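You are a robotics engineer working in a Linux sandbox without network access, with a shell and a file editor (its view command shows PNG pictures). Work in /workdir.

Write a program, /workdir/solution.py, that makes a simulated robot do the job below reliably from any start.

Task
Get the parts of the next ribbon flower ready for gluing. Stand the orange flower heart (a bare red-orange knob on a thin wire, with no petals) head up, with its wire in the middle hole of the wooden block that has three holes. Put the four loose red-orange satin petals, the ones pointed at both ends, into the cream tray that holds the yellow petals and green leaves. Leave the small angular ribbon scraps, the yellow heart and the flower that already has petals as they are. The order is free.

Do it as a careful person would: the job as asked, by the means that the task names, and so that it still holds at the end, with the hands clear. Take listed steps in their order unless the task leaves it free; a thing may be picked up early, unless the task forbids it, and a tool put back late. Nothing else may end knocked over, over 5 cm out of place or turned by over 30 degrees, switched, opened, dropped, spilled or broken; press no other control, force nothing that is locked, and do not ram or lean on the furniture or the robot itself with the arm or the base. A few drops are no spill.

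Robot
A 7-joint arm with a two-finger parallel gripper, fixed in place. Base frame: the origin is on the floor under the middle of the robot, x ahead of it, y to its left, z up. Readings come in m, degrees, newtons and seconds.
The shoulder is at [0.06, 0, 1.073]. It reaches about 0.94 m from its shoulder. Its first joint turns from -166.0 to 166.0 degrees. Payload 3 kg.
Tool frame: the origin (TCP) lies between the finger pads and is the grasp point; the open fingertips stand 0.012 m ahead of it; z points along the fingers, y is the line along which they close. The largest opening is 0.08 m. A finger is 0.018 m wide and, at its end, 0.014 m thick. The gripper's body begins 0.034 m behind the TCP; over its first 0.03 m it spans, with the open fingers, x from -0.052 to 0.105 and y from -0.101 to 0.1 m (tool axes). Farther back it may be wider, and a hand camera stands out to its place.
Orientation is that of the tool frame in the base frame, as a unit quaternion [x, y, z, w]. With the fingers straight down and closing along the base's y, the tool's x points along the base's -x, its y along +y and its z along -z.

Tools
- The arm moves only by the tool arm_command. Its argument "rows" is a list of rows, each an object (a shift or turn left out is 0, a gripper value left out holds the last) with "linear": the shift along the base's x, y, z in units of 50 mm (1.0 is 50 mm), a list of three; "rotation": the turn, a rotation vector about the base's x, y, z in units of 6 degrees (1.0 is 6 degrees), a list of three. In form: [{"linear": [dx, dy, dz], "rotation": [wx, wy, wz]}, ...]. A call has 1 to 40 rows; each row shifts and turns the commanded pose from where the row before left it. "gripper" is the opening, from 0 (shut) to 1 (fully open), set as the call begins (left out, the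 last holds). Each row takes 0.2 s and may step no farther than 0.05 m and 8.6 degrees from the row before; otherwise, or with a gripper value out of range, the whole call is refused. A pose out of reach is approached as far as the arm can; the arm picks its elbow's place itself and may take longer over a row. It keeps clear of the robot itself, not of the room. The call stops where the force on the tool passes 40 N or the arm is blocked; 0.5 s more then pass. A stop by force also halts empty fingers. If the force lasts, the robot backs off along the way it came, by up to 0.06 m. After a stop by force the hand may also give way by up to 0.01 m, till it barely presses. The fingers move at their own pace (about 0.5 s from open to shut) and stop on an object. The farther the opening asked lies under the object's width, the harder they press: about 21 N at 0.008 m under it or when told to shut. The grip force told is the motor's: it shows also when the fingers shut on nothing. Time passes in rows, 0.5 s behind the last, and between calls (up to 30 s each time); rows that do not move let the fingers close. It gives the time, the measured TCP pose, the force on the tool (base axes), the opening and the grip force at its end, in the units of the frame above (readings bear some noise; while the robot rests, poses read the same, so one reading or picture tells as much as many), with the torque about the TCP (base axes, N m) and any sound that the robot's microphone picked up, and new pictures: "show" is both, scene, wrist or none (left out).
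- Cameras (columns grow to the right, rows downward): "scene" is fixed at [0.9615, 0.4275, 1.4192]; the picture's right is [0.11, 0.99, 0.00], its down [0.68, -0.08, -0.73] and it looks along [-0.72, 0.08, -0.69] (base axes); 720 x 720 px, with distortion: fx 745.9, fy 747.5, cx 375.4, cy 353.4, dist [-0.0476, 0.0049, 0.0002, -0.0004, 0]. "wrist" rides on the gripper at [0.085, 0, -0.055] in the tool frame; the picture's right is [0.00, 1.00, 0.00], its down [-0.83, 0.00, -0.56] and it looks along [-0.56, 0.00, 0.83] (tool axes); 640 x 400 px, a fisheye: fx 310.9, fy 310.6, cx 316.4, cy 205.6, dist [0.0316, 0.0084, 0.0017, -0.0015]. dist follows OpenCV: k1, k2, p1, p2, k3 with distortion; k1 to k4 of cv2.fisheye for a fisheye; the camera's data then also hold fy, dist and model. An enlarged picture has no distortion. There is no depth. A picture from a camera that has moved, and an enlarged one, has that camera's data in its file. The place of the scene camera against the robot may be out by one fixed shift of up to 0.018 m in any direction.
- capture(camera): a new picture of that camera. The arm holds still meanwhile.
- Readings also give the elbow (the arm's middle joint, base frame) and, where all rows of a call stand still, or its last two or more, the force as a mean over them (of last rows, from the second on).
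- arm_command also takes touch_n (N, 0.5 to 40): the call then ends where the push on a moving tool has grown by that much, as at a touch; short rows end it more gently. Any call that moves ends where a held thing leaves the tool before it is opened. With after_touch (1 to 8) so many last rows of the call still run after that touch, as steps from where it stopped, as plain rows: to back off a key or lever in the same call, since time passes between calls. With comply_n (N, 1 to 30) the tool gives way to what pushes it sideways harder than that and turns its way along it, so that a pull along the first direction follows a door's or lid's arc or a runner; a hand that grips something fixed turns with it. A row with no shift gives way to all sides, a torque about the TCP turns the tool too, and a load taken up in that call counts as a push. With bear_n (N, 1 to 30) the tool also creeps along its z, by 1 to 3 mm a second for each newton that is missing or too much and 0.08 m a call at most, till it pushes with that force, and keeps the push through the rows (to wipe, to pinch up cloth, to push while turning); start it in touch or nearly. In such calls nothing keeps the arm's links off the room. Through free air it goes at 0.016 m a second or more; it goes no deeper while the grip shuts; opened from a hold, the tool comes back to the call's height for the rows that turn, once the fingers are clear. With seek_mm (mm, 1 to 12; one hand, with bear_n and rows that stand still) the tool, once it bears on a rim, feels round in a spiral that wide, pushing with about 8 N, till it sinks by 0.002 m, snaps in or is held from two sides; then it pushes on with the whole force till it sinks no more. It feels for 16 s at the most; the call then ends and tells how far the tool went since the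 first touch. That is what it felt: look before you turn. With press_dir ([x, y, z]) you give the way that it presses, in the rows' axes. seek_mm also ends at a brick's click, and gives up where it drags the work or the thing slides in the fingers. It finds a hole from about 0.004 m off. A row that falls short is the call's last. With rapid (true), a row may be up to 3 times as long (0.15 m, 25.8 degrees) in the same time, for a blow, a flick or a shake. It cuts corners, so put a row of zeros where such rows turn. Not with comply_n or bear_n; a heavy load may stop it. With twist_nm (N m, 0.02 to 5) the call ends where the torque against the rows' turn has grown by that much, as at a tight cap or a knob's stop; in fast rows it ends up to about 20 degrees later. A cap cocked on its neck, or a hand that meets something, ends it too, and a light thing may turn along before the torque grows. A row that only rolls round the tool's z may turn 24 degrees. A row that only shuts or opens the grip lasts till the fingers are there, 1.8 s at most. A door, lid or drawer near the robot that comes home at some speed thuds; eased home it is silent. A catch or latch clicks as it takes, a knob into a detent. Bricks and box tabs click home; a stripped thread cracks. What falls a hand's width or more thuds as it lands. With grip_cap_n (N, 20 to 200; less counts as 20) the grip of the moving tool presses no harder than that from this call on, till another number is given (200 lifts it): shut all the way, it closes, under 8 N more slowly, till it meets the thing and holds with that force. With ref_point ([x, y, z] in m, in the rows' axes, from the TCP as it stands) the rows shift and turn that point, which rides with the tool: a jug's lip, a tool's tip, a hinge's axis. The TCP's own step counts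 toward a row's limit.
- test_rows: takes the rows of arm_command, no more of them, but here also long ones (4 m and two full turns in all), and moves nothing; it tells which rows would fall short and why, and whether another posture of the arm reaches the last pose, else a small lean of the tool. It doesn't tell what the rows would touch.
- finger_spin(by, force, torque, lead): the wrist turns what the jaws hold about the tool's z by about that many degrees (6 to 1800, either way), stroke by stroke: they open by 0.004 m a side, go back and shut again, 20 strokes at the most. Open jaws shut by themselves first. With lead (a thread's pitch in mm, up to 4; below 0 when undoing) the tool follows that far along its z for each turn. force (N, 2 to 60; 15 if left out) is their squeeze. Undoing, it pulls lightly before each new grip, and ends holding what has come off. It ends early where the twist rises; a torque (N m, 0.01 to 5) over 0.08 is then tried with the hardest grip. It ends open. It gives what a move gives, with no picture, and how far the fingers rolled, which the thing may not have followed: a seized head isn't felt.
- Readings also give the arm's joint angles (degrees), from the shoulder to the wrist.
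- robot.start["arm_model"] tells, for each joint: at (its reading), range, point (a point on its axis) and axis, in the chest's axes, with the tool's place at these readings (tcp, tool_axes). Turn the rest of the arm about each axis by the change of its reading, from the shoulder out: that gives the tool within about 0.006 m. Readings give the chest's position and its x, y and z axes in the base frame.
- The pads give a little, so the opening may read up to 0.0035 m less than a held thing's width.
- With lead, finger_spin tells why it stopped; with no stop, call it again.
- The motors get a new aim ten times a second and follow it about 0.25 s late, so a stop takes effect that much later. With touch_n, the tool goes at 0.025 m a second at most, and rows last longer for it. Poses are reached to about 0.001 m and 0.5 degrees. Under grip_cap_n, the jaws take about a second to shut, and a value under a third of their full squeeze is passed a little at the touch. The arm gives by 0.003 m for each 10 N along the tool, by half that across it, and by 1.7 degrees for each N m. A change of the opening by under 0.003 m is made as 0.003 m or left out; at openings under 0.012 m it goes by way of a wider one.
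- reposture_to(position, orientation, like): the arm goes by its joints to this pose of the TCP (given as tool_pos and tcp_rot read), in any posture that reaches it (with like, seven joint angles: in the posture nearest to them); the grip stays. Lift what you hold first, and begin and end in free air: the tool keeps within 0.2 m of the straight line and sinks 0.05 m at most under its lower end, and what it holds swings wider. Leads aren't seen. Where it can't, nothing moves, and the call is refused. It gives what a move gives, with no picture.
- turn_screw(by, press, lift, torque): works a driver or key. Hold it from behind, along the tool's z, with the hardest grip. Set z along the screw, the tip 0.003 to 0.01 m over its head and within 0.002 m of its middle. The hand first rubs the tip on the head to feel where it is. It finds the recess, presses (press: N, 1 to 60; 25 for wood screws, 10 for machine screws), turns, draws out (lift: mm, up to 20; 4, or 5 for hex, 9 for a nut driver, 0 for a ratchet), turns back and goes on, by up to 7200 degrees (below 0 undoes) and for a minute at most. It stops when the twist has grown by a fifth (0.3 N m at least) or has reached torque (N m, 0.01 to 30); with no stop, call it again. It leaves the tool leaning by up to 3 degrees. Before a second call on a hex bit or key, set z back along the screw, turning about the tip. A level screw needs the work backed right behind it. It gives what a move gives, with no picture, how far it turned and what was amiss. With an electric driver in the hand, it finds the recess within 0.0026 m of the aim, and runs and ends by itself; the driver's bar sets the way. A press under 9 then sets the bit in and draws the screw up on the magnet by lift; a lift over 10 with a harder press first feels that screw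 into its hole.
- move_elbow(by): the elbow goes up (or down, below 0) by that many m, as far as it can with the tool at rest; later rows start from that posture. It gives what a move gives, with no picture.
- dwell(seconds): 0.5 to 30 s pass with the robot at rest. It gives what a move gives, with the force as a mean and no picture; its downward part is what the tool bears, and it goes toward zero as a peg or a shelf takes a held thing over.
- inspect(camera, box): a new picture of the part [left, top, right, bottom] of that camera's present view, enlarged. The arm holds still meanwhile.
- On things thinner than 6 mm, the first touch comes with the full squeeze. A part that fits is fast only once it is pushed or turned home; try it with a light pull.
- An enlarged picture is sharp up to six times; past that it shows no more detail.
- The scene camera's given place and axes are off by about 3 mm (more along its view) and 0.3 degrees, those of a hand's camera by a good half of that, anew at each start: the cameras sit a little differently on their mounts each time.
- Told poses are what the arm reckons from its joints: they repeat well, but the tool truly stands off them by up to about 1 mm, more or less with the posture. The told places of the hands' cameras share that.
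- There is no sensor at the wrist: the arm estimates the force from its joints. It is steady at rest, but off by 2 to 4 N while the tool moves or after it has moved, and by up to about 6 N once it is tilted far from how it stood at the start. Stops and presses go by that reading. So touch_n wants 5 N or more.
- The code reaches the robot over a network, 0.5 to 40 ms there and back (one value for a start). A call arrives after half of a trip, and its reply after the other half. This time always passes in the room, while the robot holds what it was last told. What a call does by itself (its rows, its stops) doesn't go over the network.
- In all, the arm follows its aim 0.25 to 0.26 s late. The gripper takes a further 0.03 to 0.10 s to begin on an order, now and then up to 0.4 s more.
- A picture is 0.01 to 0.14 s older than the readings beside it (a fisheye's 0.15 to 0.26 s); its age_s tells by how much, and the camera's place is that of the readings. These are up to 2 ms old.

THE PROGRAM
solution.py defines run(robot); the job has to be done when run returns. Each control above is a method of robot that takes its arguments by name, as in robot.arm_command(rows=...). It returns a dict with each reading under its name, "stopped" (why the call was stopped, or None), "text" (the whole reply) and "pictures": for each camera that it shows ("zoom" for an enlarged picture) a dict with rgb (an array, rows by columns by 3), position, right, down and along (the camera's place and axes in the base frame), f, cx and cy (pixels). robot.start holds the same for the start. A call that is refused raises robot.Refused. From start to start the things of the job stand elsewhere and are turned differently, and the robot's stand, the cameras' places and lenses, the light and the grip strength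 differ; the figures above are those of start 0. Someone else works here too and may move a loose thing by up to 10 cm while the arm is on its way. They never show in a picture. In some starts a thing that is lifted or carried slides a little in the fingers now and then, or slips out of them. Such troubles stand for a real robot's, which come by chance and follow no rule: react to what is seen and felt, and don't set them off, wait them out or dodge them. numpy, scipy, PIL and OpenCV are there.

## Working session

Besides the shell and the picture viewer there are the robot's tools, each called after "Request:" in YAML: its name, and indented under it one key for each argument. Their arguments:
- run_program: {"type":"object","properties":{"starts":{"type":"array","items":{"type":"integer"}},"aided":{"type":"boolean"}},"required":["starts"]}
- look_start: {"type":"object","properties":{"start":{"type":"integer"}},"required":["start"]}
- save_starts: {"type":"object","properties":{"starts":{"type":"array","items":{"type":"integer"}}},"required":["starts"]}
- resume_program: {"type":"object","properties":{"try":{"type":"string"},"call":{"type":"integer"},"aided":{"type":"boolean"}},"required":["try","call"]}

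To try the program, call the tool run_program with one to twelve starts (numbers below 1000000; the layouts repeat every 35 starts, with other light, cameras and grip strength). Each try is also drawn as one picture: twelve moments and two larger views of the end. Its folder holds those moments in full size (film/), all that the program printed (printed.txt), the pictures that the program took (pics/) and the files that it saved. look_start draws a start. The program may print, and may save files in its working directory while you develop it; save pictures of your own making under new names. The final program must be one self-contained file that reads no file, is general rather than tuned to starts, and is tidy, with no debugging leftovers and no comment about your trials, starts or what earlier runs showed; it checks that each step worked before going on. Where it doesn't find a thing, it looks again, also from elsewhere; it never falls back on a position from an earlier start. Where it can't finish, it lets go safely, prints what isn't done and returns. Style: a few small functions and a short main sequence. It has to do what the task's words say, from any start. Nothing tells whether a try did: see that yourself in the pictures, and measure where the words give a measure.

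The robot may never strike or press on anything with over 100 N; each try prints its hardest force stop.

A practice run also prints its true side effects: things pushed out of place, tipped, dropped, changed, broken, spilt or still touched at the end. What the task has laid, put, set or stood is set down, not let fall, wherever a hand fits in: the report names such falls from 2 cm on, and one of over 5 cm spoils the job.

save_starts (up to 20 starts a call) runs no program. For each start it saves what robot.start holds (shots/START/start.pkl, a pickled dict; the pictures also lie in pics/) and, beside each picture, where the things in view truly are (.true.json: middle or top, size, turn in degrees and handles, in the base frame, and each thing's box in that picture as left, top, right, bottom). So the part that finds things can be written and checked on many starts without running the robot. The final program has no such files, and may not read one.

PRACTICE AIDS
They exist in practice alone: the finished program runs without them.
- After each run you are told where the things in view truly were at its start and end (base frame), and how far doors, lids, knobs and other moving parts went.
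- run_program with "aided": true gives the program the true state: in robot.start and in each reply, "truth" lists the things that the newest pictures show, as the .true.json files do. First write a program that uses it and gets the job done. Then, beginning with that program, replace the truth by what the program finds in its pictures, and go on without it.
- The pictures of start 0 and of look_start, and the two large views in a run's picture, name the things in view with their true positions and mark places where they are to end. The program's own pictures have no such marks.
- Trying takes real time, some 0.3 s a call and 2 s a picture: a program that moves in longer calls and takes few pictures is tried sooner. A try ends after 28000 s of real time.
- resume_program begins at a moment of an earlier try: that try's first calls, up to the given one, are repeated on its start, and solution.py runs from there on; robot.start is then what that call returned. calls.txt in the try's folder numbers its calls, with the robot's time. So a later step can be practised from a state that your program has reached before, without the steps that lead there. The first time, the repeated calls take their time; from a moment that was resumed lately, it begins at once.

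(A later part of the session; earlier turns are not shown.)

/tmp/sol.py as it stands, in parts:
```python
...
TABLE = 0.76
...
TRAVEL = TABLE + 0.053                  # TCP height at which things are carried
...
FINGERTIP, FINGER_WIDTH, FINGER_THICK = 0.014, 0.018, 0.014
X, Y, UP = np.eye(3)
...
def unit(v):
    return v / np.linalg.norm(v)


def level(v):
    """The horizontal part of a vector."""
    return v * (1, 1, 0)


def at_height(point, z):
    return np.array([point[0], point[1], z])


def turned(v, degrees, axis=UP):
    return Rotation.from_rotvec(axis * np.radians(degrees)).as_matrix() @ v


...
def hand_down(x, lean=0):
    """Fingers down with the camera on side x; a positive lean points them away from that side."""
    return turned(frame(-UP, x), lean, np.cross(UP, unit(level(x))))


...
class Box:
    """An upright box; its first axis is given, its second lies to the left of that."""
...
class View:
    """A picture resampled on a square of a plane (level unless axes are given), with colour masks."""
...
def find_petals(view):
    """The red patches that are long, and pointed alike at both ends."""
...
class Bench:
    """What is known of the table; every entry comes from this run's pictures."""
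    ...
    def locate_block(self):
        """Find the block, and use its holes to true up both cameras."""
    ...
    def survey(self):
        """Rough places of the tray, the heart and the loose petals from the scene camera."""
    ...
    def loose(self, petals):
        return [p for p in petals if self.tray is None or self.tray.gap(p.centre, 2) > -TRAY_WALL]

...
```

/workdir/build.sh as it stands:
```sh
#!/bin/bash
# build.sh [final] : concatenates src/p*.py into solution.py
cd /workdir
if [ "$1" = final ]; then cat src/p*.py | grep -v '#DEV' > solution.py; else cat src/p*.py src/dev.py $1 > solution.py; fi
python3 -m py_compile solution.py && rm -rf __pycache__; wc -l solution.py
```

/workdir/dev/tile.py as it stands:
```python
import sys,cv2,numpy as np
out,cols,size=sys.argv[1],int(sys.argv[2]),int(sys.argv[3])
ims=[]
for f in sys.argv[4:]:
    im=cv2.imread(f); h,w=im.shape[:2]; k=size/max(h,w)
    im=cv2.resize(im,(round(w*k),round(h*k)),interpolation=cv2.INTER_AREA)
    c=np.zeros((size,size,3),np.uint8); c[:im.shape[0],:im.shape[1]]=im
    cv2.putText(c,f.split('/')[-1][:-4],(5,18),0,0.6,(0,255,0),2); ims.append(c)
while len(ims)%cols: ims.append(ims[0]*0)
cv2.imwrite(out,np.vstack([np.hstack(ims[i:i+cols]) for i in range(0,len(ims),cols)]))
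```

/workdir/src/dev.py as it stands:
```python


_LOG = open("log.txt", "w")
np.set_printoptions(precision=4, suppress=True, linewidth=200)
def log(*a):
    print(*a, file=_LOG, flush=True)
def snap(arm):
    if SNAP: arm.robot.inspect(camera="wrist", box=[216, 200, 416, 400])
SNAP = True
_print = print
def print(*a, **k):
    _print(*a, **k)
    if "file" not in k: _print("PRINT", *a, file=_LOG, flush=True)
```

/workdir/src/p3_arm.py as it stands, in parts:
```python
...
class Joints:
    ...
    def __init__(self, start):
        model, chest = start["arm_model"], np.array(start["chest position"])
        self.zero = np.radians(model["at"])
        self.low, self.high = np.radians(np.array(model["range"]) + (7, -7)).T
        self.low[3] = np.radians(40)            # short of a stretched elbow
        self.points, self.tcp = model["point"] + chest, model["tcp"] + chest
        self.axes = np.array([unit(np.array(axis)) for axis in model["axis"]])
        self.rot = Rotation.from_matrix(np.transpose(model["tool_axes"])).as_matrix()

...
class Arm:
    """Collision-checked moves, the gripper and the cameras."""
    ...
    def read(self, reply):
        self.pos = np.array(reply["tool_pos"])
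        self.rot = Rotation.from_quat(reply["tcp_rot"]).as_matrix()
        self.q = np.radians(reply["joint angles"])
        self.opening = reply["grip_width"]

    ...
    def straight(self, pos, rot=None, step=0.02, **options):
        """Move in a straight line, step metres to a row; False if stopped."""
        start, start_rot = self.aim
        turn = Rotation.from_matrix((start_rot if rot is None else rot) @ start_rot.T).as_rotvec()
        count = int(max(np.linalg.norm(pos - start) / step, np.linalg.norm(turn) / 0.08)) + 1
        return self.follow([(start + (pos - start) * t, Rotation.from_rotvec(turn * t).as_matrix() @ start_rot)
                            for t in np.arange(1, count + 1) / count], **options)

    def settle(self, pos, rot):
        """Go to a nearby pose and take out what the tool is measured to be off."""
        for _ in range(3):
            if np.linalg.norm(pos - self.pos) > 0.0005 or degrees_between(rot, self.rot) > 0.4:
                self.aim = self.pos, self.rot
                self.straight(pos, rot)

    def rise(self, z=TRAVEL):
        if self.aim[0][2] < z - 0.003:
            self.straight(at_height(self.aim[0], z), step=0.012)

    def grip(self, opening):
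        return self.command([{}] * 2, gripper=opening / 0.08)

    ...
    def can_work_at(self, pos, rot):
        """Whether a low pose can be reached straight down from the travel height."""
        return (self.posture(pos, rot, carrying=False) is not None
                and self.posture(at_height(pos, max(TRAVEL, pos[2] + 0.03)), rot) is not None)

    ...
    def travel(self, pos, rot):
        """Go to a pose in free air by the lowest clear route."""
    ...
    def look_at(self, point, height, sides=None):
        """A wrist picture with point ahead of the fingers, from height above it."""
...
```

```bash
cd /workdir; python3 - <<'E'
import re
p='src/p3_arm.py'; s=open(p).read()
s=s.replace("self.low[3] = np.radians(40) ","self.low[3] = np.radians(36) ")
open(p,'w').write(s)
E
cat > dev/x_drag.py <<'E'
def run(robot):
    bench = Bench(Arm(robot)); arm=bench.arm; arm.held=None
    bench.locate_block(); bench.survey()
    arm.obstacles["clutter"] = Box(UP * (TABLE+0.02 - 1), X, (3, 3, 1))
    sh=arm.joints.points[0]
    leads=sorted(bench.leads,key=lambda p:np.linalg.norm(p-sh))
    def see(c):
        view = View(arm.look_at(c, 0.135), c, 0.13, 0.0004); return bench.loose(find_petals(view))
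    middle=np.mean(leads,axis=0)
    for k,(lead,mode,dz) in enumerate(zip(leads,('press','rake','press','rake'),(0.0015,0,0.0005,0))):
        petals=see(middle); log('petals',[(p.centre.round(4),p.axis.round(2)) for p in petals])
        petal=min(petals,key=lambda p:np.linalg.norm(p.centre-lead))
        out=unit(level(petal.centre-sh))
        d=turned(-out,-50)
        side=out if mode=='press' else unit(out-d)
        c=petal.centre if mode=='press' else petal.centre+side*(((petal.points-petal.centre)@side).max()+0.003)
        for lean in (0,5,10,15,20,23,26):
            rot=hand_down(side,-lean); edge=rot@(-FINGER_WIDTH/2*(lean>0 or mode=='rake'),0,FINGERTIP)
            pos=at_height(c,TABLE+dz)-edge
            if mode=='press' and lean: pos-=side*0.002
            if arm.can_work_at(pos,rot): break
        log(mode,'lean',lean,'petal',petal.centre)
        arm.grip(0.0 if mode=='press' else 0.006)
        arm.travel(at_height(pos,TRAVEL-0.01),rot); arm.straight(pos+UP*0.012); arm.settle(pos+UP*0.012,rot)
        arm.straight(arm.aim[0]-UP*(arm.pos[2]-pos[2]),step=0.003,touch_n=8)
        log('down',(arm.pos-pos)*1e3); snap(arm)
        arm.straight(arm.aim[0]+d*(0.045,0.03,0.035,0.035)[k],step=0.003)
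        log('end',(arm.pos-pos)*1e3); snap(arm)
        arm.rise(); arm.grip(0.04)
    petals=see(middle); log('petals',[(p.centre.round(4),p.axis.round(2)) for p in petals])
E
./build.sh dev/x_drag.py
```

```text
1222 solution.py
```

Request:
run_program:
  starts: [7]

```text
start 7: the program crashed; ended at 128 s after 60 calls; force stops 0; side effects: none; picture: runs/013_start7/film.png
truly, at the start (base frame, m): flower heart middle [0.361, 0.676, 0.775], turned -146.0 degrees; centre flower stand hole top [0.255, 0.509, 0.772], turned 45.0 degrees; ribbon petal middle [0.549, 0.654, 0.761], its own corners [[0.561, 0.658, 0.76], [0.543, 0.662, 0.761], [0.538, 0.652, 0.761], [0.557, 0.646, 0.761]], 100% lying open; petal tray top [0.449, 0.551, 0.764], turned -166.0 degrees; ribbon petal middle [0.524, 0.721, 0.762], its own corners [[0.513, 0.717, 0.762], [0.52, 0.713, 0.762], [0.543, 0.712, 0.76], [0.514, 0.734, 0.76]], 100% lying open; ribbon petal middle [0.505, 0.662, 0.762], its own corners [[0.496, 0.67, 0.761], [0.503, 0.652, 0.762], [0.513, 0.658, 0.761], [0.507, 0.672, 0.761]], 100% lying open; ribbon petal middle [0.551, 0.688, 0.761], its own corners [[0.56, 0.694, 0.762], [0.546, 0.699, 0.761], [0.539, 0.684, 0.76], [0.552, 0.679, 0.76]], 100% lying open; ribbon petal middle [0.435, 0.498, 0.766], its own corners [[0.426, 0.492, 0.766], [0.446, 0.489, 0.765], [0.448, 0.502, 0.765], [0.425, 0.507, 0.764]], 100% lying open; ribbon petal middle [0.493, 0.506, 0.766], its own corners [[0.495, 0.517, 0.765], [0.479, 0.503, 0.765], [0.488, 0.494, 0.765], [0.506, 0.509, 0.764]], 100% lying open; ribbon petal middle [0.425, 0.532, 0.766], its own corners [[0.43, 0.542, 0.766], [0.411, 0.533, 0.765], [0.416, 0.521, 0.765], [0.438, 0.53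, 0.765]], 100% lying open; ribbon petal middle [0.472, 0.547, 0.766], its own corners [[0.464, 0.536, 0.765], [0.485, 0.548, 0.765], [0.479, 0.559, 0.765], [0.461, 0.549, 0.765]], 100% lying open; petal tray middle [0.449, 0.551, 0.768], turned -166.0 degrees; flower stand middle [0.255, 0.509, 0.785], turned 45.0 degrees; ribbon leaf middle [0.403, 0.59, 0.766], its own corners [[0.392, 0.601, 0.765], [0.402, 0.574, 0.765], [0.415, 0.579, 0.765], [0.405, 0.606, 0.765]], 100% lying open; ribbon leaf middle [0.438, 0.598, 0.766], its own corners [[0.427, 0.611, 0.765], [0.433, 0.582, 0.765], [0.448, 0.586, 0.765], [0.441, 0.614, 0.765]], 100% lying open; ribbon leaf middle [0.471, 0.607, 0.766], its own corners [[0.463, 0.621, 0.764], [0.466, 0.591, 0.765], [0.48, 0.593, 0.767], [0.477, 0.622, 0.765]], 100% lying open
truly, at the end (base frame, m): flower heart middle [0.359, 0.675, 0.775], turned -148.0 degrees; centre flower stand hole top [0.255, 0.509, 0.772], turned 45.0 degrees; ribbon petal middle [0.525, 0.652, 0.761], its own corners [[0.536, 0.656, 0.76], [0.519, 0.66, 0.761], [0.514, 0.65, 0.761], [0.533, 0.643, 0.761]], 100% lying open; petal tray top [0.447, 0.548, 0.764], turned -166.0 degrees; ribbon petal middle [0.524, 0.721, 0.762], its own corners [[0.513, 0.717, 0.762], [0.52, 0.713, 0.762], [0.543, 0.712, 0.76], [0.514, 0.734, 0.76]], 100% lying open; ribbon petal middle [0.463, 0.66, 0.762], its own corners [[0.451, 0.665, 0.761], [0.464, 0.651, 0.762], [0.472, 0.66, 0.761], [0.462, 0.67, 0.761]], 100% lying open; ribbon petal middle [0.517, 0.685, 0.761], its own corners [[0.526, 0.691, 0.761], [0.512, 0.696, 0.76], [0.505, 0.682, 0.761], [0.518, 0.676, 0.761]], 100% lying open; ribbon leaf middle [0.468, 0.605, 0.766], its own corners [[0.46,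 0.618, 0.764], [0.463, 0.589, 0.765], [0.477, 0.591, 0.767], [0.474, 0.62, 0.765]], 100% lying open; ribbon leaf middle [0.435, 0.596, 0.766], its own corners [[0.424, 0.608, 0.765], [0.431, 0.58, 0.765], [0.446, 0.583, 0.765], [0.439, 0.612, 0.765]], 100% lying open; ribbon roll middle [0.649, 0.656, 0.772], turned -45.0 degrees; ribbon end middle [0.653, 0.65, 0.772], its own corners [[0.625, 0.669, 0.76], [0.618, 0.614, 0.76], [0.614, 0.615, 0.785], [0.625, 0.669, 0.785]], 16% lying open; ribbon petal middle [0.469, 0.544, 0.766], its own corners [[0.462, 0.533, 0.765], [0.483, 0.545, 0.765], [0.477, 0.556, 0.765], [0.459, 0.547, 0.765]], 100% lying open; petal tray middle [0.447, 0.548, 0.768], turned -166.0 degrees; ribbon leaf middle [0.401, 0.587, 0.766], its own corners [[0.389, 0.598, 0.765], [0.399, 0.571, 0.765], [0.413, 0.576, 0.765], [0.402, 0.603, 0.765]], 100% lying open; ribbon roll middle [0.691, 0.624, 0.772], turned -45.0 degrees; ribbon petal middle [0.491, 0.503, 0.766], its own corners [[0.493, 0.514, 0.765], [0.478, 0.5, 0.765], [0.486, 0.491, 0.765], [0.504, 0.507, 0.764]], 100% lying open
Traceback (most recent call last):
  File "solution.py", line 1216, in run
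    arm.travel(at_height(pos,TRAVEL-0.01),rot); arm.straight(pos+UP*0.012); arm.settle(pos+UP*0.012,rot)
    ~~~~~~~~~~^^^^^^^^^^^^^^^^^^^^^^^^^^^^^^^^
  File "solution.py", line 485, in travel
    raise Trouble("a pose is out of reach")
<run_path>.Trouble: a pose is out of reach
```

```bash
cd /workdir; cut -c1-330 runs/013_start7/log.txt | tail -n +8; P=runs/013_start7/pics; python3 dev/tile.py /tmp/a.png 4 400 $(ls $P/*.png | tail -10)
```

```text
 [0.5478 0.6906 0.762 ]
 [0.5209 0.724  0.762 ]]
travel [0.522  0.6722 0.8659] h 0 0 1 q [56. 56.  0. 66.  0. 43. -0.]
petals [(array([0.5046, 0.6631, 0.762 ]), array([ 0.43, -0.9 , -0.  ])), (array([0.5487, 0.6548, 0.762 ]), array([-0.97,  0.25,  0.  ])), (array([0.5492, 0.6894, 0.762 ]), array([ 0.97, -0.23, -0.  ])), (array([0.5224, 0.7229, 0.762 ]), array([-0.87,  0.5 ,  0.  ]))]
press lean 0 petal [0.5046 0.6631 0.762 ]
travel [0.5046 0.6631 0.803 ] h 0 0 1 q [  56.   72.    0.   42.   -0.   66. -180.]
down [0.3692 0.0689 0.1   ]
end [-44.5308  -3.8311  -0.1   ]
travel [0.522  0.6722 0.8659] h 0 0 1 q [56. 56.  0. 66.  0. 43. -0.]
petals [(array([0.549 , 0.6542, 0.762 ]), array([-0.97,  0.25,  0.  ])), (array([0.4624, 0.6612, 0.762 ]), array([-0.7 ,  0.71, -0.  ])), (array([0.5496, 0.6888, 0.762 ]), array([ 0.97, -0.24, -0.  ])), (array([0.5228, 0.722 , 0.762 ]), array([-0.86,  0.5 ,  0.  ]))]
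rake lean 15 petal [0.549  0.6542 0.762 ]
travel [0.5673 0.6641 0.803 ] h 0 0 1 q [  55.   71.   -2.   48.   -6.   48. -150.]
down [-0.5004  0.336   0.2477]
end [-29.6004  -2.164    0.7477]
travel [0.522  0.6722 0.8659] h 0 0 1 q [56. 56.  0. 66.  0. 43. -0.]
petals [(array([0.5249, 0.6519, 0.762 ]), array([-0.96,  0.27, -0.  ])), (array([0.4624, 0.661 , 0.762 ]), array([-0.7 ,  0.71,  0.  ])), (array([0.5494, 0.6885, 0.762 ]), array([-0.96,  0.27,  0.  ])), (array([0.5228, 0.7219, 0.762 ]), array([-0.87,  0.5 ,  0.  ]))]
press lean 20 petal [0.5494 0.6885 0.762 ]
travel [0.5504 0.6898 0.803 ] h 0 0 1 q [  55.   70.    0.   53.   -0.   37. -180.]
down [0.0333 0.659  0.2661]
end [-34.0667  -1.941    0.2661]
travel [0.522  0.6722 0.8659] h 0 0 1 q [56. 56.  0. 66.  0. 43. -0.]
petals [(array([0.5252, 0.6519, 0.762 ]), array([-0.96,  0.26, -0.  ])), (array([0.4625, 0.6611, 0.762 ]), array([-0.7 ,  0.71, -0.  ])), (array([0.5162, 0.686 , 0.762 ]), array([-0.96,  0.27,  0.  ])), (array([0.523, 0.722, 0.762]), array([-0.87,  0.5 ,  0.  ]))]
rake lean 26 petal [0.523 0.722 0.762]
```

View /tmp/a.png

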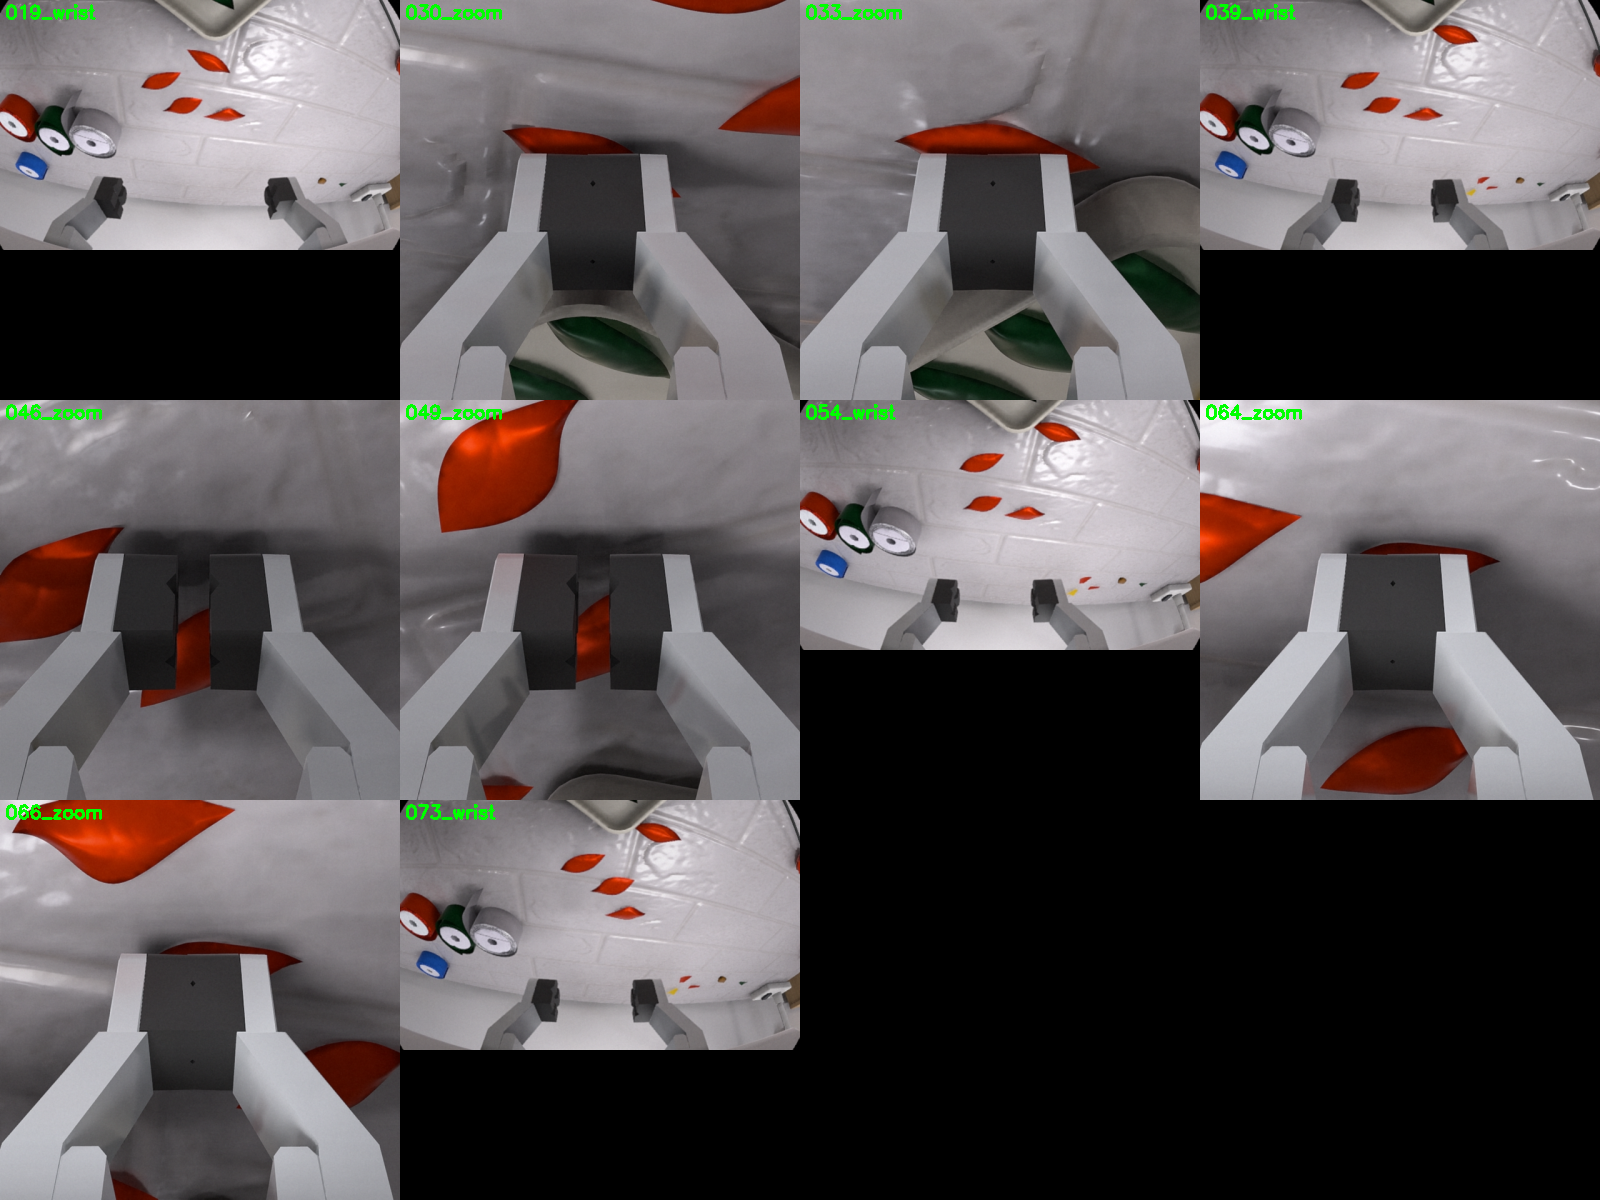

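```bash
cd /workdir
grep -n "^off" -B3 runs/011_start0/log.txt | cut -c1-200; tail -32 runs/011_start0/log.txt | cut -c1-250
```

```text
142-travel [0.0433 0.3845 1.0126] h 0 0 1 q [ 93. -24.   0. 153.  -0.  51.  92.]
143-survey tray [0.4094 0.5108 0.768 ] heart Heart(head=array([0.635, 0.449, 0.77 ]), wire=array([-0.9303,  0.3668,  0.    ])) leads []
144-travel [0.2517 0.5463 0.987 ] h 0 0 1 q [ 71.  11.  -0. 118.   0.  51.   0.]
145:off [ 0.0076  0.005  -0.0058] 0.16452027764782287 [ 75.  12.  -5. 117.   1.  51.  -1.]
in tray 3
travel [0.0433 0.3845 1.0126] h 0 0 1 q [ 93. -24.   0. 153.  -0.  51.  92.]
survey tray [0.4075 0.5108 0.768 ] heart Heart(head=array([0.635 , 0.4491, 0.77  ]), wire=array([-0.9304,  0.3665,  0.    ])) leads []
travel [0.2517 0.5463 0.987 ] h 0 0 1 q [ 71.  11.  -0. 118.   0.  51.   0.]
travel [0.4424 0.4347 0.987 ] h 0 0 1 q [ 49.  11.  -0. 118.   0.  51.   0.]
travel [0.0331 0.5784 0.987 ] h 0 0 1 q [ 93.  11.  -0. 118.   0.  51.   0.]
travel [0.2745 0.6112 1.0109] h 0 0 1 q [ 71.  14.  -0. 114.   0.  37.   0.]
travel [0.1612 0.7268 0.9182] h 0 0 1 q [ 82.  35.  -0. 112.   0. -13.   0.]
PRINT petals: no loose petal is to be seen
travel [0.3997 0.4992 0.933 ] h 0 0 1 q [ 56.  19.  -0. 115.   0.  46.   0.]
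tray (array([0.4105, 0.5107, 0.768 ]), array([ 0.829 , -0.5592,  0.    ]))
in tray 3
travel [0.5981 0.5061 0.905 ] h 0 0 1 q [43. 44. -0. 77. -0. 59.  0.]
travel [0.5688 0.4317 0.905 ] h 0 0 1 q [40. 31. -0. 99.  0. 49.  0.]
heart Heart(head=array([0.6364, 0.4485, 0.7712]), wire=array([-0.9256,  0.3761,  0.0421])) gap [ 0.1924 -0.0782 -0.0088] angle 20.990160095879194
grasp [0.6049 0.4613 0.7786] cost 0.51 serves True dist 0.034773296781440116 lean 0.0
travel [0.6049 0.4613 0.813 ] h 0 0 1 q [  40.   48.   -0.   85.   -0.   47. -118.]
hover offset 0.0013 shown 0.75
opening 0.0012
heading (np.float64(2.59633876631281), -35, np.float64(39.054918505307846), np.float64(0.043313995372239775))
travel [0.2135 0.4696 0.9819] h 0 0.45 1 q [  87.    4.    3.  154. -125.   79.  -18.]
opening 0.0012
wire Heart(head=array([0.2154, 0.4723, 1.0125]), wire=array([-0.0093, -0.0007, -1.    ])) tip [0.2138 0.4721 0.8405] len 0.17200000000000085 hole [0.2186 0.4733 0.81  ]
aim miss [-4.8185 -1.1641 31.7427] tilt 0.5364379949611688
opening 0.0012
wire Heart(head=array([0.2184, 0.4732, 0.9898]), wire=array([ 0.0001,  0.0042, -1.    ])) tip [0.2184 0.4739 0.818 ] len 0.1718000000000008 hole [0.2186 0.4733 0.81  ]
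aim miss [-0.1747  0.6409  9.2141] tilt 0.24139076149629154
stopped stopped in row 32: the force on the tool changed by as much as was asked; the commanded pose now lies on the row's line, as far along as the tool got [3.4, -3.1, 1.0]
depth 0.0365
standing Heart(head=array([0.2185, 0.4718, 0.9438]), wire=array([ 0.0001,  0.0016, -1.    ])) miss 0.0012 out 0.1338
standing Heart(head=array([0.2183, 0.4683, 0.9492]), wire=array([ 0.001 ,  0.0229, -0.9997])) miss 0.0017 out 0.1393
PRINT RESULT 3 True
```

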